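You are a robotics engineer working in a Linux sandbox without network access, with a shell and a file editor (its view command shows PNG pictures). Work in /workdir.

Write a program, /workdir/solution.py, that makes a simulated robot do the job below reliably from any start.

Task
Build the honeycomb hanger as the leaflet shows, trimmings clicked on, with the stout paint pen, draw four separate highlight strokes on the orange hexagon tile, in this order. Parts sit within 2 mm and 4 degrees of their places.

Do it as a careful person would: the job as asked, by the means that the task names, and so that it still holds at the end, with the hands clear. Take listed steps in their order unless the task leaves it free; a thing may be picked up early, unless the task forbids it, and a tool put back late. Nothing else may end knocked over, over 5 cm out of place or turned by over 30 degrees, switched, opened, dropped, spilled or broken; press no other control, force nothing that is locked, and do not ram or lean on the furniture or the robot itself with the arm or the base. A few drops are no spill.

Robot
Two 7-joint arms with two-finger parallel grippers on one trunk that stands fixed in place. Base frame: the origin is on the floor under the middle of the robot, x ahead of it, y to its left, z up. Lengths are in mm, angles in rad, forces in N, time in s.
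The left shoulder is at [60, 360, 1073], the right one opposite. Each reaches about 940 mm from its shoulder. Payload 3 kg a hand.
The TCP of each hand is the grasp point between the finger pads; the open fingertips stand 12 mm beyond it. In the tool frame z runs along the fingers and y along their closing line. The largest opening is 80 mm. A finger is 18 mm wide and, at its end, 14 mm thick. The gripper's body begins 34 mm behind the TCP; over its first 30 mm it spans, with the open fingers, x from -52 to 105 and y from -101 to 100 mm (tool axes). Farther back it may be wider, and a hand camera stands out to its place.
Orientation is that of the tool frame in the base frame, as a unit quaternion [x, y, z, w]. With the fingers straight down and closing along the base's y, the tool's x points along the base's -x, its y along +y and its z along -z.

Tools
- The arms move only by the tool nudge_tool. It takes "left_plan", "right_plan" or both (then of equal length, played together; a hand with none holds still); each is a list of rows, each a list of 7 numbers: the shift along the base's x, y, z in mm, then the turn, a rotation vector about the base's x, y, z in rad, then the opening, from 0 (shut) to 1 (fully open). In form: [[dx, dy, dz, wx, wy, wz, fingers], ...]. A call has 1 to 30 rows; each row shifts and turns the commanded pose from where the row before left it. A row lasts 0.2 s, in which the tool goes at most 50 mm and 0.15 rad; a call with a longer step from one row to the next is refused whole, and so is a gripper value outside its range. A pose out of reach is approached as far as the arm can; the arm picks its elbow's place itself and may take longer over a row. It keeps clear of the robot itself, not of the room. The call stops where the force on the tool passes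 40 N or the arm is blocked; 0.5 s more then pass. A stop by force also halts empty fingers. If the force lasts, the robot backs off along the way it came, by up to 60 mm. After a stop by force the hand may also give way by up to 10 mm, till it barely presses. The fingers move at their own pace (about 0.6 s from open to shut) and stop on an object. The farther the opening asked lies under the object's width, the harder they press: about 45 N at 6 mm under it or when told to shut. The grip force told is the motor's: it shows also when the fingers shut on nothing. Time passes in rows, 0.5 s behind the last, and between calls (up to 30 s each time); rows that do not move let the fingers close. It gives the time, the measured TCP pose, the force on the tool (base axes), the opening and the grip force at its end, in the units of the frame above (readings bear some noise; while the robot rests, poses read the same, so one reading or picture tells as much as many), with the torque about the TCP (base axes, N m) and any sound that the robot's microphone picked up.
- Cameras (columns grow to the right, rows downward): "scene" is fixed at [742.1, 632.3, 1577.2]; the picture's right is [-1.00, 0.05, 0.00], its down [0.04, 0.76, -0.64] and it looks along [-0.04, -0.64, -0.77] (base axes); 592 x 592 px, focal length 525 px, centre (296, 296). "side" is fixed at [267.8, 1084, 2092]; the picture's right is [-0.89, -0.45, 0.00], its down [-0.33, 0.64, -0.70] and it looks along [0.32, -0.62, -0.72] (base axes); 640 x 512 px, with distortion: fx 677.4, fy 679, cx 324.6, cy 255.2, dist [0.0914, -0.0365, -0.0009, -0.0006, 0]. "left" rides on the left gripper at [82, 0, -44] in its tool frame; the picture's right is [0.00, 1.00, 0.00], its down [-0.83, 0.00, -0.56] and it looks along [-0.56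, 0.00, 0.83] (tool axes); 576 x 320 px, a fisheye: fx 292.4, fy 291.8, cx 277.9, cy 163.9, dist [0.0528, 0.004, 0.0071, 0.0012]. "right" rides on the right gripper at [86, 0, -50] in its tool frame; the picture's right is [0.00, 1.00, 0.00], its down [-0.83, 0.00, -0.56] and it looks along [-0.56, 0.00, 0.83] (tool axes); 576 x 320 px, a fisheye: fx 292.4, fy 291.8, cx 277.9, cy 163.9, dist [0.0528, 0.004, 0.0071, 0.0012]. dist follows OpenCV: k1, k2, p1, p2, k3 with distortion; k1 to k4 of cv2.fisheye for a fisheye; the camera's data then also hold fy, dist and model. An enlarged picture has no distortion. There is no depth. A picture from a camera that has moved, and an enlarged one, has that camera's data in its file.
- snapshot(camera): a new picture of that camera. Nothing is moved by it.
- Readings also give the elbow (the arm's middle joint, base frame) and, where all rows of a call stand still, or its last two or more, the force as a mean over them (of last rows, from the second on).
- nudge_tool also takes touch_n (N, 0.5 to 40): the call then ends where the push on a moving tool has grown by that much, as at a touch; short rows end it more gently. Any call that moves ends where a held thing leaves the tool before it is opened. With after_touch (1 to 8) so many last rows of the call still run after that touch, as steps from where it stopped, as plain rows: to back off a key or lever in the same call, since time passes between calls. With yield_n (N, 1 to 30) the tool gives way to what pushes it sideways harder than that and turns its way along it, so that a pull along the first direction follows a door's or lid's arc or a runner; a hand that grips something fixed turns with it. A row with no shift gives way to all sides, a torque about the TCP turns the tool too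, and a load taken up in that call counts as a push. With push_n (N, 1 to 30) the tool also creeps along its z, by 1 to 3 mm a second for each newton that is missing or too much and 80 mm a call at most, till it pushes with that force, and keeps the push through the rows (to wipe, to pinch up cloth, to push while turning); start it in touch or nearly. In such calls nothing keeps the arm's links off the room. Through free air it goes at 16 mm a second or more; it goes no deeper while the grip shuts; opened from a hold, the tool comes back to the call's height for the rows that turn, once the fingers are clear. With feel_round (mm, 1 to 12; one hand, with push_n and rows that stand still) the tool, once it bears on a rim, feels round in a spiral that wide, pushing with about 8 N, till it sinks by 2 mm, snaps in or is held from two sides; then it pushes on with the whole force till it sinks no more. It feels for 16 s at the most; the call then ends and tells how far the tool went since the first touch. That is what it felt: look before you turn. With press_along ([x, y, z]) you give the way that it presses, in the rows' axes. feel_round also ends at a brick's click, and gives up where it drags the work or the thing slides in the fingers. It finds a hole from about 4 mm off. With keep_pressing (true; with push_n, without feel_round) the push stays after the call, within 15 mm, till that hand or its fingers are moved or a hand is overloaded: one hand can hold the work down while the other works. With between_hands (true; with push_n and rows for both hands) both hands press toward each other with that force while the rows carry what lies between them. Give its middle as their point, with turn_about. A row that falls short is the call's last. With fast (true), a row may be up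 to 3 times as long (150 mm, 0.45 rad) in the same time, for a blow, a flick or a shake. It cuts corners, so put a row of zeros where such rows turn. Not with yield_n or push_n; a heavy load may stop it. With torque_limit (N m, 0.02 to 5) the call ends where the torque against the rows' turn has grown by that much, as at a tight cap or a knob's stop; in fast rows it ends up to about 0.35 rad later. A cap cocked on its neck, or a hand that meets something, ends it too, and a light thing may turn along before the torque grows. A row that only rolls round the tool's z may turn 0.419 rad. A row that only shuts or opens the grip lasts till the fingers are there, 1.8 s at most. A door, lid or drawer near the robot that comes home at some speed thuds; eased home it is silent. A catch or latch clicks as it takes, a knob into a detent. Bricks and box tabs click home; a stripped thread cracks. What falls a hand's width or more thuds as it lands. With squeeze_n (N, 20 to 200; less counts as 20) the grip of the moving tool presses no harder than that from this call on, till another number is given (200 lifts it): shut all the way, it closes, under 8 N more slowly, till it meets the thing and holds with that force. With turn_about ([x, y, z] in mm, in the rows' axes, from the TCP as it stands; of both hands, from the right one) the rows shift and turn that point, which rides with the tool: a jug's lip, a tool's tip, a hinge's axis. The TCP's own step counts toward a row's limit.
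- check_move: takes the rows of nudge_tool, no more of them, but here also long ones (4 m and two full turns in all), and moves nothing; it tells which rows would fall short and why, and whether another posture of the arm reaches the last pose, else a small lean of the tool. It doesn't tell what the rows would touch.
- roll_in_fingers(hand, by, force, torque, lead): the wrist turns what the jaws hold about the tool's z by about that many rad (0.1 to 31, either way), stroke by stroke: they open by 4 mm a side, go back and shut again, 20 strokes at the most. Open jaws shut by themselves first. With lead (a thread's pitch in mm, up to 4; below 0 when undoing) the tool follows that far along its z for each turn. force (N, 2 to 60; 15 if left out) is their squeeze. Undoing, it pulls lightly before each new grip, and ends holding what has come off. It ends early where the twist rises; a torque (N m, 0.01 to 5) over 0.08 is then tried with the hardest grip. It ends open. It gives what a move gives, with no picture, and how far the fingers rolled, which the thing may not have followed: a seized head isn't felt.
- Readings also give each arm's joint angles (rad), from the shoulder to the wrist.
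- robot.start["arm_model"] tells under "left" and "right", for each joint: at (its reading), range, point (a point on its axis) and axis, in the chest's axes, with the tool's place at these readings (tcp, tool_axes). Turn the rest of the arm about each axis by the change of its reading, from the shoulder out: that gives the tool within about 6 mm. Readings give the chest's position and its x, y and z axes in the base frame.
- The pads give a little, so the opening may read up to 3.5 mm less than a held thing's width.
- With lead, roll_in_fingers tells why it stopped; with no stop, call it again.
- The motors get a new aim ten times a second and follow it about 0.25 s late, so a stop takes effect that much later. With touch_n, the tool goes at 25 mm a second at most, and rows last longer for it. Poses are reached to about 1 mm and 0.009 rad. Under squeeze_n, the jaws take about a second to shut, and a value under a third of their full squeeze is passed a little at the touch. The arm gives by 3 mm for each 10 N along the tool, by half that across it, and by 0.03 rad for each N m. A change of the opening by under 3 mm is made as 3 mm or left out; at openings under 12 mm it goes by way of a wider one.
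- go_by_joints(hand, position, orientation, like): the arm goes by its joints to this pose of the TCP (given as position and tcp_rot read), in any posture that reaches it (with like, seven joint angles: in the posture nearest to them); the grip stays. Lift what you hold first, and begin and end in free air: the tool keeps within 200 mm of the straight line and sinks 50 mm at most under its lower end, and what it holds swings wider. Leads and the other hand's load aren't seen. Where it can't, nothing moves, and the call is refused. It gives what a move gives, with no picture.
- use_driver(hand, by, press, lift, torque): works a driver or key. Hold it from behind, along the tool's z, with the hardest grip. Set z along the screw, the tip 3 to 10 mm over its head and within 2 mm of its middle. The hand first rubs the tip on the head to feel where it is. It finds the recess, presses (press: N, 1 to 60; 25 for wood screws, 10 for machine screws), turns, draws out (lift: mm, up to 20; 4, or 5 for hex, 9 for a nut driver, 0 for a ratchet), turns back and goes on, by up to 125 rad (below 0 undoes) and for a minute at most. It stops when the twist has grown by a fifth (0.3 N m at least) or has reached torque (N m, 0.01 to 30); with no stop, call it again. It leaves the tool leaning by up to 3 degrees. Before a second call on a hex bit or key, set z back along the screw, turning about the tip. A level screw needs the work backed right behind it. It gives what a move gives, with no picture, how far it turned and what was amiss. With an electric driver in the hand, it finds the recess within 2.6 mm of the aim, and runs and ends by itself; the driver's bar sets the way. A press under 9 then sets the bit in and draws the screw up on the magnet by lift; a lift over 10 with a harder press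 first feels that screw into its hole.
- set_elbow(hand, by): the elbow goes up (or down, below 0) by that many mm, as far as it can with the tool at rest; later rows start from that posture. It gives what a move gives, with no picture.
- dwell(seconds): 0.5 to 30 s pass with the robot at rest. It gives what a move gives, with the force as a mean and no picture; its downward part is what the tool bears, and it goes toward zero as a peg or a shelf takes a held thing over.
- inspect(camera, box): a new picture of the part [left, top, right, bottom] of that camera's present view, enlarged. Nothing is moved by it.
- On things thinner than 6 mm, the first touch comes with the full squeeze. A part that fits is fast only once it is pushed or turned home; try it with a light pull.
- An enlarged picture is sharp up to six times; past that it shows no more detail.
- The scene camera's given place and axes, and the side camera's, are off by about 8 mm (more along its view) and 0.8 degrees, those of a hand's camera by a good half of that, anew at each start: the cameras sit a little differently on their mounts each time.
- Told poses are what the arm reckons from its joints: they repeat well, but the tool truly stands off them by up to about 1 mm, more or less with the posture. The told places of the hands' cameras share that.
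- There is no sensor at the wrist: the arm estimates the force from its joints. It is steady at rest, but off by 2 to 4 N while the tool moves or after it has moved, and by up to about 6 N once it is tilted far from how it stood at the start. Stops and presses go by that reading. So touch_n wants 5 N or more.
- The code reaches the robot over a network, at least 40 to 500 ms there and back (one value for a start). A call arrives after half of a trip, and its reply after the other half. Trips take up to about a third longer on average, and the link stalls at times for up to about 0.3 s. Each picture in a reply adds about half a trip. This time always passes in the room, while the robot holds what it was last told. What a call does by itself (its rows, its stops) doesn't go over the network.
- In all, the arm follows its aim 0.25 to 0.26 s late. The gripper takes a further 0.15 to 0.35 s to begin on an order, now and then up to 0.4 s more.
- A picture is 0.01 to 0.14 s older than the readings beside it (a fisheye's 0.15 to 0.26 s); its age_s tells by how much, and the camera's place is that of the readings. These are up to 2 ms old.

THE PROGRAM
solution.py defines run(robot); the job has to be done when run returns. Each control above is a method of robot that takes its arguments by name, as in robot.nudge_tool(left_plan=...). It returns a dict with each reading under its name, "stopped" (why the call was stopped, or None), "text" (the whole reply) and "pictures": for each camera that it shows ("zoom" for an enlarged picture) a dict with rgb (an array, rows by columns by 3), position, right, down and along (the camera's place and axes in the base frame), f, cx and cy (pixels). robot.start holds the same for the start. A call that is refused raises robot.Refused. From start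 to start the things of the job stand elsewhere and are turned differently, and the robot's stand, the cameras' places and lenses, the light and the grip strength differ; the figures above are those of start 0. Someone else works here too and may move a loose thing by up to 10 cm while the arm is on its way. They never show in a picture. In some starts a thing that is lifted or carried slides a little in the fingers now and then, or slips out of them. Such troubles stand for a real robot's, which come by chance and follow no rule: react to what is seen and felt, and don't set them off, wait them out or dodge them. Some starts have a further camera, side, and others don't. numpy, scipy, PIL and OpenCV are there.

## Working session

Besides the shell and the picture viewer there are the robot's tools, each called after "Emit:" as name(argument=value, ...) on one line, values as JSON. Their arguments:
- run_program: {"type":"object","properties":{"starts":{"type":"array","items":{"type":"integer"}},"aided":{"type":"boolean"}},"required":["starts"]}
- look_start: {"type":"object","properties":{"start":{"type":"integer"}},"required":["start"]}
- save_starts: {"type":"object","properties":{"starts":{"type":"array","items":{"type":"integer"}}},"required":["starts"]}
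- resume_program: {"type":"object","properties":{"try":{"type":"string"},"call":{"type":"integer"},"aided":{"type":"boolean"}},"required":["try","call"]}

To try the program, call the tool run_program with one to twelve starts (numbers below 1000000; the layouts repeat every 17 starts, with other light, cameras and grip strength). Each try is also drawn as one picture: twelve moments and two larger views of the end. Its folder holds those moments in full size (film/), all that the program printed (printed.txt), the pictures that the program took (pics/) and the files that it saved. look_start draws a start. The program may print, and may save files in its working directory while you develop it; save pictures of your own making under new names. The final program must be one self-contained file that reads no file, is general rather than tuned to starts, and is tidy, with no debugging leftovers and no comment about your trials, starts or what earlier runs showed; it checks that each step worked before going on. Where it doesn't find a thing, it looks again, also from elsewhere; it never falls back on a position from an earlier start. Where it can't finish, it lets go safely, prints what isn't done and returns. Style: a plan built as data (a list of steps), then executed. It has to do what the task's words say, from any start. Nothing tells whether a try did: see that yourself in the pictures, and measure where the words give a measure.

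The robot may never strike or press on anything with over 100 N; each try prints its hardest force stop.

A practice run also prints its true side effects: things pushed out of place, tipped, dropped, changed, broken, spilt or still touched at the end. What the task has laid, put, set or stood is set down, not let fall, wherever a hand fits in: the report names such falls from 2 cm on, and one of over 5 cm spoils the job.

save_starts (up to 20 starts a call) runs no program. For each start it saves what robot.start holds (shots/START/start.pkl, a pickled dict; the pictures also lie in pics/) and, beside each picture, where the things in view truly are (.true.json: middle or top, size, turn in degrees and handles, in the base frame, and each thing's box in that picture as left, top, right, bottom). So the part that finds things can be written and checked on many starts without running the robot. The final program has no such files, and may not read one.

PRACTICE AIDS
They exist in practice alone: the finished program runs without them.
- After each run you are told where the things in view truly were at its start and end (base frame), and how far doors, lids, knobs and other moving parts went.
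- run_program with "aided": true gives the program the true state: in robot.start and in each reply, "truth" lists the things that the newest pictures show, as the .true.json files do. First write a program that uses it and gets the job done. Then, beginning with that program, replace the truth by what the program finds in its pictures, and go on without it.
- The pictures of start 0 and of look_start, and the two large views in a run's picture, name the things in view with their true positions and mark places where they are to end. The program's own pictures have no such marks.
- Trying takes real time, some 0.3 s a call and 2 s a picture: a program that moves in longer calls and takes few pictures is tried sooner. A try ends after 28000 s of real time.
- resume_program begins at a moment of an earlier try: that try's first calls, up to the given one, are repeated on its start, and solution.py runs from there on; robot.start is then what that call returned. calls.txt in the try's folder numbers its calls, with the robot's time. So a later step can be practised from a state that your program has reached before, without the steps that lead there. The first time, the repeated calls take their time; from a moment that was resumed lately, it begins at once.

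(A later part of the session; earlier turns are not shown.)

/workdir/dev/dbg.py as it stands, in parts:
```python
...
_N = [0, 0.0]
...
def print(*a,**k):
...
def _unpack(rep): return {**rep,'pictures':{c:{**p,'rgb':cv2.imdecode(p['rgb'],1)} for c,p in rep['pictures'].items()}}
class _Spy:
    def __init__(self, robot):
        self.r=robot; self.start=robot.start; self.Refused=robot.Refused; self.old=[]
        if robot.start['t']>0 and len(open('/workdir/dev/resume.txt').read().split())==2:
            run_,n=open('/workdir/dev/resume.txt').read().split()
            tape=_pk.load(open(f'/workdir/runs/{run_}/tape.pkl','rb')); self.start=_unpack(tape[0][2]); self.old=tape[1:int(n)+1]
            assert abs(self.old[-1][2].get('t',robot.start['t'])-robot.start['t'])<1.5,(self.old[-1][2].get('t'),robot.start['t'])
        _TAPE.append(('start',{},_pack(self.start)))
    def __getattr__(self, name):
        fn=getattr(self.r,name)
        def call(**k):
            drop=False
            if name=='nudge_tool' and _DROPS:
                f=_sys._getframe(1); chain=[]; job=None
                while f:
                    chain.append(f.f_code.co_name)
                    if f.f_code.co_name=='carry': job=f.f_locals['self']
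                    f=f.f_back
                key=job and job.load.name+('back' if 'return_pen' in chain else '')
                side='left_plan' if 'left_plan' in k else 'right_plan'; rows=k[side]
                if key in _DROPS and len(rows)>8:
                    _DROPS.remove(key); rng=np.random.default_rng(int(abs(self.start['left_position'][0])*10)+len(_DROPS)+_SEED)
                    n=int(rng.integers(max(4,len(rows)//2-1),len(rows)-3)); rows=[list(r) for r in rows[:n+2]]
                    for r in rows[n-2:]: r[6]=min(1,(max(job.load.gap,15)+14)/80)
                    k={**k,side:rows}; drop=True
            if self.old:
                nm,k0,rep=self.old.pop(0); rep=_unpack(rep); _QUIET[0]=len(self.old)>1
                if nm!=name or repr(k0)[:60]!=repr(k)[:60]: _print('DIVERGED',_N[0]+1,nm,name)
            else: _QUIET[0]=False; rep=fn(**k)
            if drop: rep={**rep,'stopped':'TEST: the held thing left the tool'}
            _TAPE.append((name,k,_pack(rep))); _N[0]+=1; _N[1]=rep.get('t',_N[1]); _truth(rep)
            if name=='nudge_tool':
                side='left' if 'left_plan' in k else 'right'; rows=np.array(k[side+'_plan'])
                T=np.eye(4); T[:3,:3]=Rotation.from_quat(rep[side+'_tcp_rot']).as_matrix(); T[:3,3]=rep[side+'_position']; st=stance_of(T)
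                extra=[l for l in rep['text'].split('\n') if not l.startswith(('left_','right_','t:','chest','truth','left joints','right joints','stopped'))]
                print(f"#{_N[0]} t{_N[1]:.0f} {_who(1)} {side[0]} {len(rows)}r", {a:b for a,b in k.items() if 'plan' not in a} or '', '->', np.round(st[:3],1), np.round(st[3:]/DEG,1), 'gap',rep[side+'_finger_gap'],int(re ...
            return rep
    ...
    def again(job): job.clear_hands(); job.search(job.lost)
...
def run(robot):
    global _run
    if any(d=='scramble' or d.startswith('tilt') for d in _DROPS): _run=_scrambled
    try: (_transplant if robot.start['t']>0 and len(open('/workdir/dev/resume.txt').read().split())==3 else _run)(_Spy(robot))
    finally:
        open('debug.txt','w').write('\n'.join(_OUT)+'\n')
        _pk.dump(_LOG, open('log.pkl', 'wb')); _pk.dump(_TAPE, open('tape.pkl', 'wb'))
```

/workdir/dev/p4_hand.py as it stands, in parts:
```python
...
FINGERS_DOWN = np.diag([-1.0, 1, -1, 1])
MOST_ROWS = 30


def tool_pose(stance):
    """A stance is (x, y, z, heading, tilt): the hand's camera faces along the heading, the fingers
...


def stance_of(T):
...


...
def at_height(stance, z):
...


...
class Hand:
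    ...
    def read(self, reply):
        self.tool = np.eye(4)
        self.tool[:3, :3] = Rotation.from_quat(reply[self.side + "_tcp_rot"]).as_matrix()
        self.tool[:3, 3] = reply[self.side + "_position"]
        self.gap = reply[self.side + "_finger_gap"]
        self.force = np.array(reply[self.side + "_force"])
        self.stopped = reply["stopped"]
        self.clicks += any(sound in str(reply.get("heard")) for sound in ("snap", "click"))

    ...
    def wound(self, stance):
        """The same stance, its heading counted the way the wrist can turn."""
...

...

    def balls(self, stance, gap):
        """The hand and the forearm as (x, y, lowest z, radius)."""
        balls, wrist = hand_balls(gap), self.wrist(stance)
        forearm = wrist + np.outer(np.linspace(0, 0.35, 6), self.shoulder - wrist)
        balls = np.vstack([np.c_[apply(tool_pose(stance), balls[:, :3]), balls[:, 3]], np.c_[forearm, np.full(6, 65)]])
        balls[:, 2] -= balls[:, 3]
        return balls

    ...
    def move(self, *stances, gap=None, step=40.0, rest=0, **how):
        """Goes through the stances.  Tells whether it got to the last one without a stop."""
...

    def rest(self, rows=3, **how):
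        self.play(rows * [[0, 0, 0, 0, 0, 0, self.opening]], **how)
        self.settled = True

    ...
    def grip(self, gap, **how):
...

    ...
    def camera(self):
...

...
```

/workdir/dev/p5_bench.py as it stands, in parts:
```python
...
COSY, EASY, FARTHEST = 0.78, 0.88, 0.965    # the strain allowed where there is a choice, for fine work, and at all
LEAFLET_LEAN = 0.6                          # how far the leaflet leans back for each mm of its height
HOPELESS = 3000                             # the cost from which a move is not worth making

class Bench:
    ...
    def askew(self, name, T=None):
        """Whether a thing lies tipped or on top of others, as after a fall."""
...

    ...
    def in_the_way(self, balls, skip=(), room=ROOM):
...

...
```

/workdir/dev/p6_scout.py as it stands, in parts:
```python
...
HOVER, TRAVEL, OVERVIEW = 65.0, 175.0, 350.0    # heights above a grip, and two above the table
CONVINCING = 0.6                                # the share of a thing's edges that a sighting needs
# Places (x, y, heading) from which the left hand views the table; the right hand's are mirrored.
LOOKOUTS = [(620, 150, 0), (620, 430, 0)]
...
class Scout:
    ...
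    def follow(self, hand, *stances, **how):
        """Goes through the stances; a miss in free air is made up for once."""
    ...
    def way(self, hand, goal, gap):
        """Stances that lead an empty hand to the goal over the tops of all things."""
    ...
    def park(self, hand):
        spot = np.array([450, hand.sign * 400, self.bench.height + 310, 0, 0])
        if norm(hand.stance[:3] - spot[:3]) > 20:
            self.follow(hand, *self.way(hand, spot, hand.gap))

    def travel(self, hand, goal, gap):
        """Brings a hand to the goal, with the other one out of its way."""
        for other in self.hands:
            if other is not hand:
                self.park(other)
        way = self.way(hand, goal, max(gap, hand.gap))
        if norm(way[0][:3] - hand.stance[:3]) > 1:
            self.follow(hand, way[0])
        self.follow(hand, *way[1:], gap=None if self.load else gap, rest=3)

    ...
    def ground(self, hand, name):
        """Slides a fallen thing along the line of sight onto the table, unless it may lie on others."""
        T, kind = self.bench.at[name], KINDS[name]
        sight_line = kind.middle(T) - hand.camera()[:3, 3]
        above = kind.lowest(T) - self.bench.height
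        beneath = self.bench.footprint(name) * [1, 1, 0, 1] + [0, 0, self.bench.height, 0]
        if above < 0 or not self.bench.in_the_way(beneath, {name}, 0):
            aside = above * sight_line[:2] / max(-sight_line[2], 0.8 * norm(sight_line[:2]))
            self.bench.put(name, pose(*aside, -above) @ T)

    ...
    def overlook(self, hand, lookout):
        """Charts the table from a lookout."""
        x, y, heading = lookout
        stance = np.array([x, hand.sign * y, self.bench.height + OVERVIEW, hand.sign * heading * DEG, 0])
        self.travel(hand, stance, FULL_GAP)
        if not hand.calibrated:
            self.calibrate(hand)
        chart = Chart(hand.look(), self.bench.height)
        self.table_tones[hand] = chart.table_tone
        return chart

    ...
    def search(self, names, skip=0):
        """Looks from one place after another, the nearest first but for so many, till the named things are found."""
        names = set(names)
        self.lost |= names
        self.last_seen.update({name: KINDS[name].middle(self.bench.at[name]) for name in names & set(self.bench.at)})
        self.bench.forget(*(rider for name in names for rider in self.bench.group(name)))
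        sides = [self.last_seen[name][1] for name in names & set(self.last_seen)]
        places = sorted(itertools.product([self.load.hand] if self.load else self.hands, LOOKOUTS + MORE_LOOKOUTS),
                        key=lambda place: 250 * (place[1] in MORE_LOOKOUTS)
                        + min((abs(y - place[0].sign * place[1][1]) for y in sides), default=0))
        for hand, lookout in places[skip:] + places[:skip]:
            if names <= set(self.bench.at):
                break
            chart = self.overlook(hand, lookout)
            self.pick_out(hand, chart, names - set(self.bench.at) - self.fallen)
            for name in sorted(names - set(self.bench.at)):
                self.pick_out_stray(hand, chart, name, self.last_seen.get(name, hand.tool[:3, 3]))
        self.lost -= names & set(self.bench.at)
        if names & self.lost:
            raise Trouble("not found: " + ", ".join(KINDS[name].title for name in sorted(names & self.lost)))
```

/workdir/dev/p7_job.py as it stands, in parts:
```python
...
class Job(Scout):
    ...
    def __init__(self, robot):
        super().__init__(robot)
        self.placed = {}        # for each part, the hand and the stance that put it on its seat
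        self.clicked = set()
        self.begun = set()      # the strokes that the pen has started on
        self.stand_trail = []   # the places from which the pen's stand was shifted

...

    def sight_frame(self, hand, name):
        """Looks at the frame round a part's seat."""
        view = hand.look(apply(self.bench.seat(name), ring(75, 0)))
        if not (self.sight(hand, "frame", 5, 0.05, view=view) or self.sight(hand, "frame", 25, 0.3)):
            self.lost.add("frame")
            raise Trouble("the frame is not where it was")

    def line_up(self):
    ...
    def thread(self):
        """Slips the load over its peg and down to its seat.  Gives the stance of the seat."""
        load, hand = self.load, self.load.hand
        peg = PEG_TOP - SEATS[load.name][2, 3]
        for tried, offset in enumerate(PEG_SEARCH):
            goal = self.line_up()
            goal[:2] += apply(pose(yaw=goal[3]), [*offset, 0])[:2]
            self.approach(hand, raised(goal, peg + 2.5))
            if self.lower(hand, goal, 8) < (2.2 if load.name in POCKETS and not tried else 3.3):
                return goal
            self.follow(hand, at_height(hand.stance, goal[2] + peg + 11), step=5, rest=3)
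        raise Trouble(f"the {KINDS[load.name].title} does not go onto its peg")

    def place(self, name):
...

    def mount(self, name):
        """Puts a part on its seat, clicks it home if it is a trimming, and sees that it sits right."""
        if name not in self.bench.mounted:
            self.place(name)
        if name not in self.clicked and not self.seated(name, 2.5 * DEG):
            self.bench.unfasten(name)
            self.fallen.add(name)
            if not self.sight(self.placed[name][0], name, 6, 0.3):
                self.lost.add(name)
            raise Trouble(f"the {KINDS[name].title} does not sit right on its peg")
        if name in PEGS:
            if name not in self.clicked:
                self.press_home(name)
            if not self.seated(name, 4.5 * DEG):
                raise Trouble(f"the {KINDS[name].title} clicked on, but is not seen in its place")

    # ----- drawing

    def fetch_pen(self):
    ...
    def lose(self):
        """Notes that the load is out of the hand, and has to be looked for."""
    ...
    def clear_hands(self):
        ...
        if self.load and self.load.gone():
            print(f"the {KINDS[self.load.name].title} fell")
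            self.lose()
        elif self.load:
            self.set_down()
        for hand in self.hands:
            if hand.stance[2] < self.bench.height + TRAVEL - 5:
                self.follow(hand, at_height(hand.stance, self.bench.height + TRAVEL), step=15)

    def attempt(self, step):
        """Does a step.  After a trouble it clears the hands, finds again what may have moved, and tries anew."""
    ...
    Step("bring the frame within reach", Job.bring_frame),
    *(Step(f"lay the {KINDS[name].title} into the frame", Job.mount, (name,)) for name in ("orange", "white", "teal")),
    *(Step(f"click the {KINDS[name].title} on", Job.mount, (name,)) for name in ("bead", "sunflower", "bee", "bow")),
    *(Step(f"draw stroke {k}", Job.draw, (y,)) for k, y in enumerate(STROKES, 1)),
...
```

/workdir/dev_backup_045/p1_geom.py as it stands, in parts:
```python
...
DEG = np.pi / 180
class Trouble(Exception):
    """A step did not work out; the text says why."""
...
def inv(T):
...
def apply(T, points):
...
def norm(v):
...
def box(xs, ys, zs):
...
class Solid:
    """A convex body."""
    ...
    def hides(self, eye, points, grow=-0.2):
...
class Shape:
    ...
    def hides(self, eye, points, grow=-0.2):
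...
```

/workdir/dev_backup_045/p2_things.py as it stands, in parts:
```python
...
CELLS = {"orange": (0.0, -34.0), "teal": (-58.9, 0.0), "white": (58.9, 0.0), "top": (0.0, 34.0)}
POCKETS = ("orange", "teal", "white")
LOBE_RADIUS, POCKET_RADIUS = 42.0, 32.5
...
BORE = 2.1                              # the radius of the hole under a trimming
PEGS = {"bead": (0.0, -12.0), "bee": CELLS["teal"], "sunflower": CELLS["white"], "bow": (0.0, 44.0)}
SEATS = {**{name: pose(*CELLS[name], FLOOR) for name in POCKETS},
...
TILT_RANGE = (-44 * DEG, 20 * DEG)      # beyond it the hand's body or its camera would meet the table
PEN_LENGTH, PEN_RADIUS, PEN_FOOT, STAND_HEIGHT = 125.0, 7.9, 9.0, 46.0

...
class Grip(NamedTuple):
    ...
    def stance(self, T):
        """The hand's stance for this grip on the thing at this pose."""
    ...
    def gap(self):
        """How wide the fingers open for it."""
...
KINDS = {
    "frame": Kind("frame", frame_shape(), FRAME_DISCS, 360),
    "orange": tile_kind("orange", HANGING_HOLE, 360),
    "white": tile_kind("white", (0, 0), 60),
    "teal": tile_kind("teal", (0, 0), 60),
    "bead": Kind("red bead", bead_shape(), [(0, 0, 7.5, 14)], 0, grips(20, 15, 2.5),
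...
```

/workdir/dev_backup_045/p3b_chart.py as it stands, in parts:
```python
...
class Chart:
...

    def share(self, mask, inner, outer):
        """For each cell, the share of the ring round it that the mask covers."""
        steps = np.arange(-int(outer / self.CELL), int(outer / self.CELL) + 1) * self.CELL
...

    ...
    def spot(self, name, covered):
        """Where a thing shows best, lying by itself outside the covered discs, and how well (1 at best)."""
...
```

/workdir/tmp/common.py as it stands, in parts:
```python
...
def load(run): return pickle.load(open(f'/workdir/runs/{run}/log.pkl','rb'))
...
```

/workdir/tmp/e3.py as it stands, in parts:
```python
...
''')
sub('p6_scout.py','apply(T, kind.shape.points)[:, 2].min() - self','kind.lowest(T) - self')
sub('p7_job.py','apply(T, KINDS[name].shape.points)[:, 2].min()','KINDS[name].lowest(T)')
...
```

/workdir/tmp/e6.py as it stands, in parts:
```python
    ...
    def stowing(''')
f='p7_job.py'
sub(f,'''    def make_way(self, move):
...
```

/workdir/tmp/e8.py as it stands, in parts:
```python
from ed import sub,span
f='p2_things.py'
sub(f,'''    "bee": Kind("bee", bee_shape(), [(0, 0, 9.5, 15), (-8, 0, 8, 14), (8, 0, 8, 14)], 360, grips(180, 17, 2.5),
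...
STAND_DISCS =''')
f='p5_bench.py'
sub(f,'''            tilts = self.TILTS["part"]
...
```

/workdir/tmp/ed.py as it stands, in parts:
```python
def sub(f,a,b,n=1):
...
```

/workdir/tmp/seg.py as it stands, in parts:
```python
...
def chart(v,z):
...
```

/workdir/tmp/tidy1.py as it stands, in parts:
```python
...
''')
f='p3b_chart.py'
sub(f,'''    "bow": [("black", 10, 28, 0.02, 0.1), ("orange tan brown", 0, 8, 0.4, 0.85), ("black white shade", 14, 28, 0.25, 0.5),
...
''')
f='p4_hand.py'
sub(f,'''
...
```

```bash
cd /workdir && awk '/^#245 /{f=1} f; /^#300 /{exit}' runs/048_start3014/debug.txt | cut -c1-215;  python3 tmp/joints.py 048_start3014 left 630 662 1 | cut -c1-420
```

```text
#245 t441 approach<_approach<thread r 3r  -> [750.4 -36.8 792.2] [20.7  0.9] gap 54.6 28 F [0.6 0.7 0.6]  
#246 t442 approach<_approach<thread r 4r  -> [751.6 -37.9 788.7] [20.4  0.8] gap 54.6 28 F [ 0.   2.1 -1.2]  
   approach miss [ 0.86 -0.85  0.09] [-0.1   0.05] held [-1.04  0.01 19.43]
#247 t447 lower<thread<wrapped r 27r {'touch_n': 8} -> [751.6 -37.4 769.1] [20.4  0.8] gap 54.6 28 F [2.3 1.4 1.3] TOUCH 
#248 t449 thread<wrapped<place r 7r  -> [750.8 -37.6 797.2] [20.4  0.8] gap 54.6 28 F [ 1.4  0.1 -2.1]  
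#249 L89 measure_load<line_up<thread r teal q0.97 n0 [752.  -37.2 777.8] yaw-39.7 lean0.2 d0.0 err(fwd,left,up) [-0.04 -0.18  0.81] -0.7 0.1s
#250 L90 sight<sight_frame<line_up r frame q0.98 n0 [696.7 -57.7 740.4] yaw-159.6 lean0.1 d0.6 err(fwd,left,up) [0.32 0.05 0.4 ] 0.4 0.1s
#251 t451 approach<_approach<thread r 3r  -> [750.8 -37.7 794.6] [20.4  0.8] gap 54.6 28 F [ 1.1  2.6 -0.3]  
#252 t453 approach<_approach<thread r 4r  -> [750.9 -37.2 791. ] [20.4  0.8] gap 54.6 27 F [1.9 2.1 2. ]  
#253 t454 approach<_approach<thread r 3r  -> [750.8 -37.2 788.2] [20.4  0.8] gap 54.6 28 F [0.5 0.6 0.9]  
   approach miss [ 0.12  0.44 -0.08] [-0.06 -0.03] held [-1.02  0.01 19.4 ]
#254 t458 lower<thread<wrapped r 26r {'touch_n': 8} -> [750.7 -37.5 773.2] [20.4  1.2] gap 3.3 11 F [ 1.3 -0.5  0.1] the held thing left the tool; the commanded pose is now the  
#255 t459 settle_grip<gone<check_load r 3r  -> [750.8 -37.6 773.2] [20.4  1.2] gap 3.1 28 F [ 1.3 -0.8 -0.1]  
lay the teal tile into the frame: the teal tile slipped out of the fingers
the teal tile fell
#256 t462 clear_hands<attempt<_scrambled r 10r  -> [750.8 -37.8 915.8] [20.4  1.2] gap 0.0 22 F [ 1.1  1.3 -0.9] the held thing left the tool; the commanded pose is now the  
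lay the teal tile into the frame: the right hand lost its hold
#257 t466 park<travel<overlook r 16r  -> [ 449.7 -400.3 1050. ] [0.1 0. ] gap 0.0 22 F [-1.4  1.5 -1.4]  
#258 t468 travel<overlook<search l 10r  -> [ 619.2  150.4 1089.2] [ 0.5 -0.2] gap 79.6 0 F [-0.6 -0.5  1. ]  
#260 L92 FALLEN pick_out_stray<search<attempt l teal at [777. -51. 740.] mid [761.2 -37.4 767.3] yaw95 lean20 true ([762.0, -39.0, 766.0], -26.0, 19, [747.0, 785.0]) 7.3s
   MOVE teal right heading156 Grip(heading=np.float64(1.0471975511965976), width=55.3, tips=2.0, x=np.float64(4.500000000000001), y=np.float64(7.794228634059947), tilt=-0.20943951023931956, rough=True) lift32 -> [ 7
#261 t480 park<travel<take l 10r  -> [ 450.1  400.5 1050.2] [ 0.2 -0. ] gap 79.6 0 F [ 0.2 -0.3 -0.1]  
#262 t486 travel<take<shift r 25r  -> [753.6 -34.9 843.9] [156.4 -12. ] gap 68.4 0 F [ 0.  -0.1  0.8]  
#263 L93 sight<take<shift r teal q0.99 n0 [760.8 -38.7 760.4] yaw94.9 lean18.5 d2.7 err(fwd,left,up) [ 1.18  0.23 13.39] 0.9 0.5s
#264 t488 take<shift<_logged_shift r 1r  -> [755.4 -35.3 808.4] [155.4 -12. ] gap 68.4 0 F [ 0.4  1.4 -0.3]  
#265 t490 take<shift<_logged_shift r 9r {'touch_n': 10} -> [755.4 -35.3 778.2] [155.3 -11.9] gap 68.4 0 F [2.1 1.6 1.6]  
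#266 L94 sight<take<shift r teal q1.00 n0 [760.4 -38.7 760.3] yaw94.8 lean18.7 d0.5 err(fwd,left,up) [ 1.61  0.37 13.34] 0.8 0.2s
#267 t493 grip<take<shift r 5r  -> [755.4 -35.2 778.4] [155.3 -11.9] gap 55.0 28 F [2.3 1.5 1.8]  
#268 t497 shift<_logged_shift<make_way r 14r  -> [ 752.3 -196.4  811. ] [155.2 -30.1] gap 55.0 28 F [ 2.9  1.  -0.6]  
#269 t502 shift<_logged_shift<make_way r 20r {'touch_n': 8} -> [ 752.6 -196.1  758.5] [155.1 -30.1] gap 55.0 28 F [ 2.1  3.4 -0.3] TOUCH 
#270 t504 grip<let_go<shift r 5r  -> [ 752.2 -196.3  758.2] [155.1 -30.1] gap 68.2 0 F [2.2 3.9 1.2]  
#271 t506 let_go<shift<_logged_shift r 6r  -> [ 752.2 -196.5  823.1] [155.1 -30.1] gap 68.2 0 F [ 1.8  2.2 -1.1]  
#272 L95 FALLEN find_again<shift<_logged_shift r teal at [ 763. -201.  750.] mid [ 761.6 -201.2  746.4] yaw35 lean0 true ([762.0, -202.0, 747.0], -25.0, 0, [740.0, 754.0]) 0.2s
#273 t508 travel<take<fetch r 3r  -> [ 751.6 -195.9  914.8] [155.2 -30. ] gap 68.2 0 F [ 0.9  3.1 -1. ]  
#274 t511 travel<take<fetch r 14r  -> [ 761.1 -201.5  823.9] [94.8  0. ] gap 68.2 0 F [1.7 0.4 0.5]  
#275 L96 sight<take<fetch r teal q0.98 n0 [ 762.2 -202.1  740.9] yaw34.5 lean0.4 d1.8 err(fwd,left,up) [-0.1  -0.14  0.91] -0.5 0.5s
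#276 t513 take<fetch<place r 1r  -> [ 761.6 -200.8  788.8] [94.7 -0. ] gap 68.2 0 F [ 0.1  0.3 -0.6]  
#277 t515 take<fetch<place r 9r {'touch_n': 10} -> [ 762.1 -200.8  758.1] [94.8  0. ] gap 68.2 0 F [0.3 2.9 0.7]  
#278 L97 sight<take<fetch r teal q0.99 n0 [ 762.3 -201.9  740.5] yaw34.5 lean0.2 d1.4 err(fwd,left,up) [ 0.12 -0.3   0.47] -0.5 0.2s
#279 t518 grip<take<fetch r 5r  -> [ 761.9 -200.9  757.9] [94.5  0. ] gap 54.6 27 F [0.4 3.9 0.9]  
#280 L98 measure_load<take_up<_slide_up r teal q0.99 n0 [ 762.  -201.8  740.6] yaw34.7 lean0.2 d1.8 err(fwd,left,up) [0.18 0.01 0.56] -0.3 0.1s
#281 t522 carry<place<mount r 16r  -> [751.5 -36.9 795.9] [140.1  -0.1] gap 54.3 27 F [ 1.6  1.5 -0.7]  
#282 L99 measure_load<line_up<thread r teal q0.35 n0 [757.5 -39.2 779.3] yaw79.6 lean0.9 d5.5 err(fwd,left,up) [-4.94 -2.59  6.27] -0.4 0.1s
#282 L99 measure_load<line_up<thread r teal q0.95 n0 [751.6 -36.9 773.9] yaw80.0 lean0.6 d4.8 err(fwd,left,up) [ 0.99 -0.57  0.87] -0.0 0.3s
#283 L100 sight<sight_frame<line_up r frame q0.20 n0 [695.5 -59.6 740.7] yaw-157.5 lean0.4 d2.3 err(fwd,left,up) [22.61 36.77  0.73] 2.5 0.1s
#284 L101 sight<sight_frame<line_up r frame q0.29 n0 [673.  -34.8 741.5] yaw-160.0 lean1.0 d33.0 err(fwd,left,up) [55.76 32.22  1.53] 0.0 0.2s
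lay the teal tile into the frame: the frame is not where it was
#285 t527 carry<set_down<clear_hands r 15r  -> [ 808.3 -165.3  805.2] [108.8   0.3] gap 44.7 0 F [ 0.7  0.4 -0.1] the held thing left the tool; the commanded pose is now the  
lay the teal tile into the frame: the right hand lost its hold
#286 t528 settle_grip<gone<clear_hands r 3r  -> [ 808.3 -165.2  804.9] [109.    0.3] gap 0.0 21 F [1.  0.3 0.1]  
#287 t529 settle_grip<gone<clear_hands r 3r  -> [ 808.3 -165.2  804.9] [109.    0.3] gap 0.0 22 F [0.9 0.4 0.2]  
the teal tile fell
#288 t532 clear_hands<attempt<_scrambled r 8r  -> [ 808.4 -166.   915.6] [109.    0.3] gap 0.0 21 F [ 0.6  0.2 -1.8]  
#289 t534 travel<overlook<search r 10r  -> [ 640.5  -60.3 1090.9] [60.3 -0.2] gap 80.1 0 F [1.8 0.4 0.8]  
#291 L103 sight<sight_upright<pick_out r frame q0.81 n0 [735.5 -47.9 740.5] yaw-160.0 lean0.1 d35.7 err(fwd,left,up) [-2.24 -0.25  0.51] -0.0 0.8s
#292 L104 FALLEN pick_out_stray<search<attempt r teal at [ 802. -145.  740.] mid [ 795.8 -145.   750.2] yaw-6 lean6 true ([797.0, -143.0, 750.0], -6.0, 6, [739.0, 762.0]) 0.3s
   MOVE teal right heading-6 Grip(heading=np.float64(0.0), width=55.3, tips=2.0, x=np.float64(9.0), y=np.float64(0.0), tilt=0.20943951023931956, rough=True) lift32 -> [ 785.   -200.    740.51]
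#293 t563 travel<take<shift r 14r  -> [ 804.3 -146.3  823.2] [-6.4 11.9] gap 68.0 0 F [ 1.8  0.4 -0.5]  
#294 L105 sight<take<shift r teal q0.85 n0 [ 795.6 -141.7  744. ] yaw-6.1 lean6.7 d3.1 err(fwd,left,up) [-1.53  1.15  4.96] -0.1 0.4s
#295 t564 take<shift<_logged_shift r 1r  -> [ 805.  -142.3  787.8] [-6.3 12.4] gap 68.0 0 F [ 1.3  1.4 -0.5]  
#296 t567 take<shift<_logged_shift r 9r {'touch_n': 10} -> [ 805.  -142.5  758.2] [-6.3 12.5] gap 68.0 0 F [0.8 1.6 0.1]  
#297 L106 sight<take<shift r teal q0.97 n0 [ 795.7 -141.8  743.9] yaw-6.0 lean6.5 d0.1 err(fwd,left,up) [-1.44  1.06  4.9 ] 0.0 0.2s
#298 t570 grip<take<shift r 5r  -> [ 805.  -142.4  758.2] [-6.3 12.5] gap 55.0 27 F [ 0.8  1.7 -0.1]  
#299 t572 shift<_logged_shift<make_way r 7r  -> [ 794.3 -200.4  790.6] [-6.1 18.3] gap 55.0 27 F [ 2.6  2.5 -0.8]  
#300 t575 shift<_logged_shift<make_way r 13r {'touch_n': 8} -> [ 794.7 -200.2  756.9] [-6.1 18.4] gap 55.0 27 F [1.  1.1 0. ] TOUCH 
[[-2.86 -1.73 -2.86  0.1  -2.86 -0.58 -3.65]
 [ 2.86  1.73  2.86  3.04  2.86  3.12  2.08]]
632 [691. -46. 788.] [ 0.18  1.03  0.5   1.37 -0.51  0.74 -0.25] [ 356.  265. 1172.] []
633 [692. -46. 784.] [ 0.19  1.04  0.49  1.36 -0.51  0.75 -0.25] [ 356.  263. 1169.] []
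634 [692. -46. 782.] [ 0.19  1.04  0.48  1.36 -0.52  0.73 -0.24] [ 357.  263. 1169.] []
635 [692. -46. 779.] [ 0.19  1.05  0.49  1.36 -0.51  0.72 -0.25] [ 357.  263. 1167.] []
636 [691. -46. 790.] [ 0.18  1.03  0.49  1.38 -0.51  0.73 -0.25] [ 356.  265. 1175.] []
637 [786. 176. 778.] [-0.04  1.08  0.42  1.22 -0.46  0.93 -0.59] [ 375.  338. 1155.] []
638 [786. 176. 778.] [-0.04  1.08  0.42  1.23 -0.46  0.93 -0.59] [ 375.  338. 1156.] []
639 [786. 176. 914.] [-0.07  0.86  0.47  1.26 -0.39  1.11 -0.62] [ 349.  343. 1223.] []
640 [ 560.  290. 1090.] [-0.3  -0.16  0.42  2.19  0.07  1.1   0.08] [  94.  335. 1397.] []
643 [762. 256. 822.] [-0.33  0.94  0.53  1.45 -0.12  0.92 -1.74] [ 354.  416. 1203.] []
645 [765. 257. 788.] [-0.31  1.01  0.52  1.4  -0.12  0.9  -1.76] [ 364.  416. 1179.] []
646 [765. 258. 756.] [-0.3   1.07  0.5   1.37 -0.13  0.87 -1.77] [ 370.  414. 1160.] []
648 [765. 258. 756.] [-0.3   1.07  0.5   1.38 -0.13  0.85 -1.77] [ 370.  415. 1161.] []
649 [760. 251. 790.] [ 0.18  0.85 -0.11  1.58 -2.24  0.06 -0.73] [ 348.  317. 1221.] []
650 [760. 250. 756.] [ 0.13  0.92 -0.05  1.55 -2.31  0.11 -0.69] [ 359.  323. 1200.] []
651 [760. 250. 756.] [ 0.14  0.92 -0.05  1.55 -2.3   0.11 -0.69] [ 359.  323. 1200.] []
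652 [759. 250. 819.] [ 0.22  0.79 -0.17  1.62 -2.15  0.02 -0.8 ] [ 338.  312. 1238.] []
654 [759. 250. 915.] [ 0.71  0.8  -0.84  1.66 -1.79 -0.34 -0.87] [ 300.  234. 1255.] []
655 [761. 250. 914.] [ 0.81  1.07 -0.9   1.19 -2.84 -0.57  0.73] [ 316.  187. 1180.] ['left hand out of reach, approached as far as the arm can: row 5 (row 5: joint 5, 6 at its end (1 is at the shoulder); short by 1.0 mm and 0.105 rad)']
656 [760. 250. 914.] [ 0.81  1.07 -0.91  1.19 -2.84 -0.57  0.74] [ 315.  186. 1179.] ['left hand out of reach, approached as far as the arm can: row 1 (row 1: joint 5, 6 at its end (1 is at the shoulder); short by 9.0 mm and 0.105 rad)']
657 [760. 250. 915.] [ 0.81  1.07 -0.91  1.19 -2.84 -0.57  0.74] [ 315.  186. 1179.] ['left hand out of reach, approached as far as the arm can: row 1 (row 1: joint 5, 6 at its end (1 is at the shoulder); short by 0.0 mm and 0.122 rad)']
658 [760. 250. 916.] [ 0.82  1.07 -0.91  1.2  -2.84 -0.57  0.74] [ 314.  185. 1181.] ['left hand out of reach, approached as far as the arm can: row 1 (row 1: joint 5, 6 at its end (1 is at the shoulder); short by 1.0 mm and 0.122 rad)']
659 [760. 250. 916.] [ 0.82  1.07 -0.91  1.2  -2.84 -0.57  0.74] [ 314.  185. 1181.] ['left hand out of reach, approached as far as the arm can: row 1 (row 1: joint 5, 6 at its end (1 is at the shoulder); short by 3.0 mm and 0.122 rad)']
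660 [758. 250. 916.] [ 0.82  1.07 -0.92  1.2  -2.84 -0.58  0.75] [ 313.  184. 1180.] ['left hand out of reach, approached as far as the arm can: row 1 (row 1: joint 5, 6 at its end (1 is at the shoulder); short by 3.0 mm and 0.122 rad)']
661 [758. 250. 918.] [ 0.83  1.07 -0.93  1.21 -2.83 -0.57  0.76] [ 312.  182. 1181.] ['left hand out of reach, approached as far as the arm can: row 1 (row 1: joint 5, 6 at its end (1 is at the shoulder); short by 2.0 mm and 0.105 rad)']
662 [758. 250. 917.] [ 0.83  1.07 -0.93  1.21 -2.83 -0.57  0.76] [ 312.  182. 1181.] ['left hand out of reach, approached as far as the arm can: row 1 (row 1: joint 5, 6 at its end (1 is at the shoulder); short by 11.0 mm and 0.122 rad)']
```

```bash
cd /workdir && cat > tmp/posture.py <<'EOF'
import pickle,sys,glob,numpy as np,os
np.set_printoptions(precision=2,suppress=True,linewidth=200)
out={}
for d in sorted(sum((glob.glob('/workdir/runs/'+a+'*') for a in sys.argv[1:]),[])):
    T=pickle.load(open(d+'/tape.pkl','rb'))
    for side in ('left','right'):
        ks=[k for k in range(1,len(T)) if side+'_plan' in T[k][1]]
        J=np.array([T[k][2][side+'_joint angles'] for k in ks]); P=np.array([T[k][2][side+'_position'] for k in ks]); E=np.array([T[k][2][side+'_elbow'] for k in ks])
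        out[os.path.basename(d),side]=(np.array(ks),J,P,E,[('reach' in T[k][2]['text']) for k in ks])
pickle.dump(out,open('/workdir/tmp/postures.pkl','wb'))
for (run,side),(ks,J,P,E,R) in out.items():
    m=abs(J[:,[0,2,4]]).max(0)
    if m.max()>1.15 or any(R) or J[:,5].min()<0.2: print(run,side,'max|j1,j3,j5|',m,'j6min',J[:,5].min(),'reach msgs',sum(R),'first',ks[np.argmax(abs(J[:,[0,2,4]]).max(1)>1.15)],'n',(abs(J[:,[0,2,4]]).max(1)>1.15).sum())
print(len(out))
EOF
python3 tmp/posture.py 037 043 044 046 047 048
```

```text
037_start65 right max|j1,j3,j5| [1.17 0.88 1.03] j6min -0.054 reach msgs 0 first 221 n 5
037_start66 left max|j1,j3,j5| [0.59 0.53 0.53] j6min 0.07 reach msgs 0 first 1 n 0
043_start71 left max|j1,j3,j5| [1.02 0.89 0.55] j6min -0.34 reach msgs 0 first 1 n 0
043_start72 left max|j1,j3,j5| [0.73 0.63 0.75] j6min 0.115 reach msgs 0 first 1 n 0
043_start72 right max|j1,j3,j5| [0.48 0.42 0.9 ] j6min 0.103 reach msgs 0 first 2 n 0
043_start74 left max|j1,j3,j5| [0.72 0.4  0.93] j6min -0.117 reach msgs 0 first 1 n 0
043_start77 right max|j1,j3,j5| [0.72 0.36 0.89] j6min -0.138 reach msgs 0 first 2 n 0
043_start78 right max|j1,j3,j5| [0.47 0.43 1.23] j6min -0.108 reach msgs 0 first 199 n 4
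043_start79 left max|j1,j3,j5| [0.88 0.73 1.15] j6min -0.351 reach msgs 0 first 127 n 2
044_start1001 left max|j1,j3,j5| [0.59 0.53 0.52] j6min 0.072 reach msgs 0 first 1 n 0
044_start1006 left max|j1,j3,j5| [0.94 0.72 0.66] j6min -0.353 reach msgs 0 first 1 n 0
044_start1007 left max|j1,j3,j5| [0.81 0.63 0.75] j6min 0.12 reach msgs 0 first 1 n 0
044_start1009 left max|j1,j3,j5| [0.73 0.32 0.89] j6min -0.127 reach msgs 0 first 1 n 0
044_start1012 left max|j1,j3,j5| [2.16 2.33 0.77] j6min 0.408 reach msgs 0 first 173 n 1
044_start1012 right max|j1,j3,j5| [0.73 0.35 0.88] j6min -0.134 reach msgs 0 first 2 n 0
046_start2003 left max|j1,j3,j5| [0.48 0.41 0.44] j6min 0.171 reach msgs 0 first 1 n 0
047_start3000 right max|j1,j3,j5| [1.42 1.16 0.95] j6min -0.459 reach msgs 0 first 329 n 5
047_start3001 right max|j1,j3,j5| [0.92 1.13 0.71] j6min -0.4 reach msgs 0 first 2 n 0
047_start3002 left max|j1,j3,j5| [0.62 0.44 1.15] j6min 0.307 reach msgs 0 first 238 n 2
047_start3002 right max|j1,j3,j5| [0.82 0.87 1.58] j6min -0.309 reach msgs 0 first 325 n 5
047_start3003 left max|j1,j3,j5| [0.61 0.45 0.7 ] j6min 0.007 reach msgs 0 first 1 n 0
047_start3003 right max|j1,j3,j5| [0.71 0.62 0.65] j6min 0.035 reach msgs 0 first 2 n 0
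047_start3004 right max|j1,j3,j5| [2.32 2.54 2.31] j6min -0.044 reach msgs 0 first 147 n 31
047_start3005 right max|j1,j3,j5| [0.9  0.79 2.22] j6min -0.419 reach msgs 0 first 86 n 48
048_start3007 left max|j1,j3,j5| [2.86 2.43 1.73] j6min 0.382 reach msgs 7 first 36 n 234
048_start3007 right max|j1,j3,j5| [2.46 2.69 1.44] j6min 0.229 reach msgs 0 first 694 n 79
048_start3008 right max|j1,j3,j5| [0.87 0.39 0.58] j6min -0.103 reach msgs 0 first 2 n 0
048_start3009 left max|j1,j3,j5| [0.7  0.56 0.88] j6min -0.105 reach msgs 0 first 1 n 0
048_start3009 right max|j1,j3,j5| [0.48 0.54 1.49] j6min 0.459 reach msgs 0 first 393 n 5
048_start3011 left max|j1,j3,j5| [0.65 0.49 0.74] j6min 0.031 reach msgs 0 first 1 n 0
048_start3011 right max|j1,j3,j5| [1.04 0.43 0.43] j6min 0.051 reach msgs 0 first 2 n 0
048_start3012 left max|j1,j3,j5| [0.66 0.35 0.91] j6min -0.131 reach msgs 0 first 1 n 0
048_start3012 right max|j1,j3,j5| [0.78 0.83 0.88] j6min 0.15 reach msgs 0 first 2 n 0
048_start3013 left max|j1,j3,j5| [1.07 0.88 0.87] j6min 0.138 reach msgs 0 first 1 n 0
048_start3013 right max|j1,j3,j5| [0.53 0.35 0.71] j6min 0.056 reach msgs 0 first 2 n 0
048_start3014 left max|j1,j3,j5| [0.92 0.99 2.84] j6min -0.578 reach msgs 24 first 649 n 29
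048_start3014 right max|j1,j3,j5| [0.68 0.6  0.73] j6min 0.047 reach msgs 0 first 2 n 0
048_start3016 right max|j1,j3,j5| [0.75 0.85 1.05] j6min 0.087 reach msgs 0 first 2 n 0
96
```

```bash
cd /workdir/tmp && python3 - <<'EOF'
import pickle,numpy as np
np.set_printoptions(precision=2,suppress=True,linewidth=200)
o=pickle.load(open('postures.pkl','rb'))
for side in ('left','right'):
    ks,J,P,E,R=o['044_start1001',side]
    for k,j,p in list(zip(ks,J,P))[:4]: print(side,k,p,j)
EOF
python3 - <<'EOF'
from ed import *
# posture recovery
sub('p4_hand.py','''MOST_ROWS = 30
''','''MOST_ROWS = 30
USUAL_POSTURE = [0.0, 0.1, 0.0, 1.95, 0.0, 1.1, 0.0]    # joint angles with the elbow up and the fingers down
''')
sub('p4_hand.py','''        self.force = np.array(reply[self.side + "_force"])
        self.stopped = reply["stopped"]
''','''        self.joints = np.array(reply[self.side + "_joint angles"])
        self.stopped, self.time = reply["stopped"], reply["t"]
''')
sub('p4_hand.py','''    def balls(self, stance, gap):
''','''    def twisted(self):
        """Whether the shoulder or the wrist has swung round into a posture in which the arm reaches less."""
        return abs(self.joints[[0, 2, 4]]).max() > 100 * DEG

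    def balls(self, stance, gap):
''')
sub('p4_hand.py','''    def rest(self, rows=3, **how):
''','''    def swing(self, stance):
        """Goes to a stance by the joints, into the usual posture.  Tells whether the arm could."""
        orientation = Rotation.from_matrix(tool_pose(stance)[:3, :3]).as_quat().tolist()
        try:
            self.read(self.robot.go_by_joints(hand=self.side, position=stance[:3].tolist(), orientation=orientation,
                                              like=USUAL_POSTURE))
        except self.robot.Refused:
            return False
        self.aim, self.stance, self.settled = self.tool, self.wound(stance_of(self.tool)), False
        return not self.stopped

    def rest(self, rows=3, **how):
''')
sub('p6_scout.py','''    def travel(self, hand, goal, gap):
        """Brings a hand to the goal, with the other one out of its way."""
        for other in self.hands:
            if other is not hand:
                self.park(other)
''','''    def untwist(self, hand):
        """Brings an empty arm out of an odd posture, high above the table."""
        if hand.twisted() and not self.load:
            high = self.bench.height + OVERVIEW
            hand.move(at_height(hand.stance, high), step=20)
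            for x, y in itertools.product((620, 700), (300, 180, 400)):
                if hand.swing(np.array([x, hand.sign * y, high, 0, 0])):
                    return

    def travel(self, hand, goal, gap):
        """Brings a hand to the goal, with the other one out of its way."""
        for other in self.hands:
            if other is not hand:
                self.park(other)
        self.untwist(hand)
''')
sub('p6_scout.py','''        if norm(hand.stance[:3] - spot[:3]) > 20:
''','''        if norm(hand.stance[:3] - spot[:3]) > 20:
            self.untwist(hand)
''')
sub('p7_job.py','''            print(f"the {KINDS[self.load.name].title} fell")
            self.lose()
''','''            print(f"the {KINDS[self.load.name].title} fell")
            self.load.hand.grip(self.load.grip.gap())   # the fingers may have shut on a peg instead
            self.lose()
''')
sub('p7_job.py','''            if hand.stance[2] < self.bench.height + TRAVEL - 5:
                self.follow(hand, at_height(hand.stance, self.bench.height + TRAVEL), step=15)
''','''            if hand.stance[2] < self.bench.height + TRAVEL - 5:
                self.untwist(hand)
                self.follow(hand, at_height(hand.stance, max(self.bench.height + TRAVEL, hand.stance[2])), step=15)
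''')
# an upright thing on the table keeps its measured place
sub('p6_scout.py','''        if above < 0 or not self.bench.in_the_way(beneath, {name}, 0):
''','''        stands = abs(above) < 3 and not self.bench.askew(name)
        if not stands and (above < 0 or not self.bench.in_the_way(beneath, {name}, 0)):
''')
# tiles are checked again after a mishap
sub('p2_things.py','POCKETS = ("orange", "teal", "white")','POCKETS = ("orange", "white", "teal")')
sub('p2_things.py','"bee": CELLS["teal"], "sunflower": CELLS["white"], "bow"','"sunflower": CELLS["white"], "bee": CELLS["teal"], "bow"')
sub('p7_job.py','''        self.clicked = set()
''','''        self.clicked = set()
        self.doubted = set()    # the tiles that a mishap may have dislodged
''')
sub('p7_job.py','''    def sight_frame(self, hand, name):
''','''    def doubt_tiles(self):
        """Notes that the tiles which no trimming holds yet have to be looked at again."""
        self.doubted |= {tile for tile, trimming in zip(POCKETS, PEGS)
                         if tile in self.bench.mounted and trimming not in self.bench.mounted}

    def sight_frame(self, hand, name):
''')
sub('p7_job.py','''            self.lost.add("frame")
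''','''            self.lost.add("frame")
            self.doubt_tiles()
''')
sub('p7_job.py','''        raise Trouble(f"the {KINDS[load.name].title} does not go onto its peg")
''','''        self.doubt_tiles()
        raise Trouble(f"the {KINDS[load.name].title} does not go onto its peg")
''')
sub('p7_job.py','''    def mount(self, name):
        """Puts a part''','''    def secure(self, name):
        """Puts a part''')
sub('p7_job.py','''    # ----- drawing
''','''    def mount(self, name):
        """Secures a part, after the tiles that are in doubt."""
        for part in [tile for tile in POCKETS if tile in self.doubted] + [name]:
            self.secure(part)
            self.doubted.discard(part)

    # ----- drawing
''')
sub('p7_job.py','for name in ("orange", "white", "teal")),','for name in POCKETS),')
sub('p7_job.py','for name in ("bead", "sunflower", "bee", "bow")),','for name in PEGS),')
# the leaflet's pictures are no strays; searching ends in time
sub('p3b_chart.py','''    def share(self, mask, inner, outer):
''','''    def blank_leaflet(self, foot, half_width):
        """Leaves out the leaflet, whose pictures have the colours of the parts, where its place is known."""
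        sheet = Solid(np.vstack([box([4, 200], [-half_width, half_width], [-1]),
                                 box([4 + LEAFLET_LEAN * 300], [-half_width, half_width], [300])]))
        eye, cells = (apply(inv(foot), points) for points in (self.view.camera[:3, 3], self.points.reshape(-1, 3)))
        self.colour[sheet.hides(eye, cells).reshape(self.colour.shape)] = -1

    def share(self, mask, inner, outer):
''')
sub('p5_bench.py','''LEAFLET_LEAN = 0.6                          # how far the leaflet leans back for each mm of its height
''','')
sub('p2_things.py','''PEN_LENGTH, PEN_RADIUS, PEN_FOOT''','''LEAFLET_LEAN = 0.6                      # how far the leaflet leans back for each mm of its height
PEN_LENGTH, PEN_RADIUS, PEN_FOOT''')
sub('p6_scout.py','''        self.table_tones[hand] = chart.table_tone
''','''        if self.bench.leaflet is not None:
            chart.blank_leaflet(*self.bench.leaflet)
        self.table_tones[hand] = chart.table_tone
''')
sub('p6_scout.py','''            if names <= set(self.bench.at):
                break
''','''            if names <= set(self.bench.at) or hand.time > PATIENCE:
                break
''')
sub('p6_scout.py','''# Places (x, y, heading)''','''PATIENCE = 5000.0                               # the robot's time in s after which nothing is searched for any more
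# Places (x, y, heading)''')
# dbg: cap on run length, log go_by_joints
sub('dbg.py','''            drop=False
''','''            drop=False
            if _time.process_time()>900 or _N[0]>1000: _print('DBG: cut off'); raise _Cut
''')
sub('dbg.py','''class _Spy:
''','''class _Cut(BaseException): pass
class _Spy:
''')
sub('dbg.py','''            if name=='nudge_tool':
                side=''','''            if name=='go_by_joints': print(f"@JOINTS {k['hand']} {k['position']} ->",rep[k['hand']+'_position'],rep[k['hand']+'_joint angles'],rep['stopped'])
            if name=='nudge_tool':
                side=''')
sub('dbg.py','''    finally:
        open('debug.txt''','''    except _Cut: pass
    finally:
        open('debug.txt''')
EOF
grep -n "\.force" ../dev/p*.py ../dev/dbg.py; grep -n "_run=_scrambled" ../dev/dbg.py
```

```text
left 1 [ 450.2  400.5 1050.1] [ 0.01 -0.46 -0.11  2.59 -0.06  1.   -0.06]
left 3 [ 619.7  150.3 1089.3] [ 0.21  0.14  0.15  1.85 -0.02  1.16  0.37]
left 12 [ 619.4  431.1 1089.9] [-0.05  0.04 -0.08  1.98  0.01  1.13 -0.13]
left 14 [ 450.   399.9 1050.1] [-0.04 -0.46 -0.05  2.59 -0.03  1.   -0.07]
right 2 [ 450.5 -400.  1050. ] [-0.02 -0.45 -0.08  2.59 -0.04  1.   -0.07]
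right 15 [ 619.4 -150.8 1090.1] [ 0.18  0.14  0.19  1.85 -0.03  1.16  0.38]
right 22 [ 619.9 -429.2 1089.3] [-0.08  0.04 -0.04  1.98  0.    1.13 -0.13]
right 24 [ 450.1 -400.3 1049.5] [-0.07 -0.45 -0.03  2.59 -0.01  1.   -0.08]
186:    if any(d=='scramble' or d.startswith('tilt') for d in _DROPS): _run=_scrambled
```

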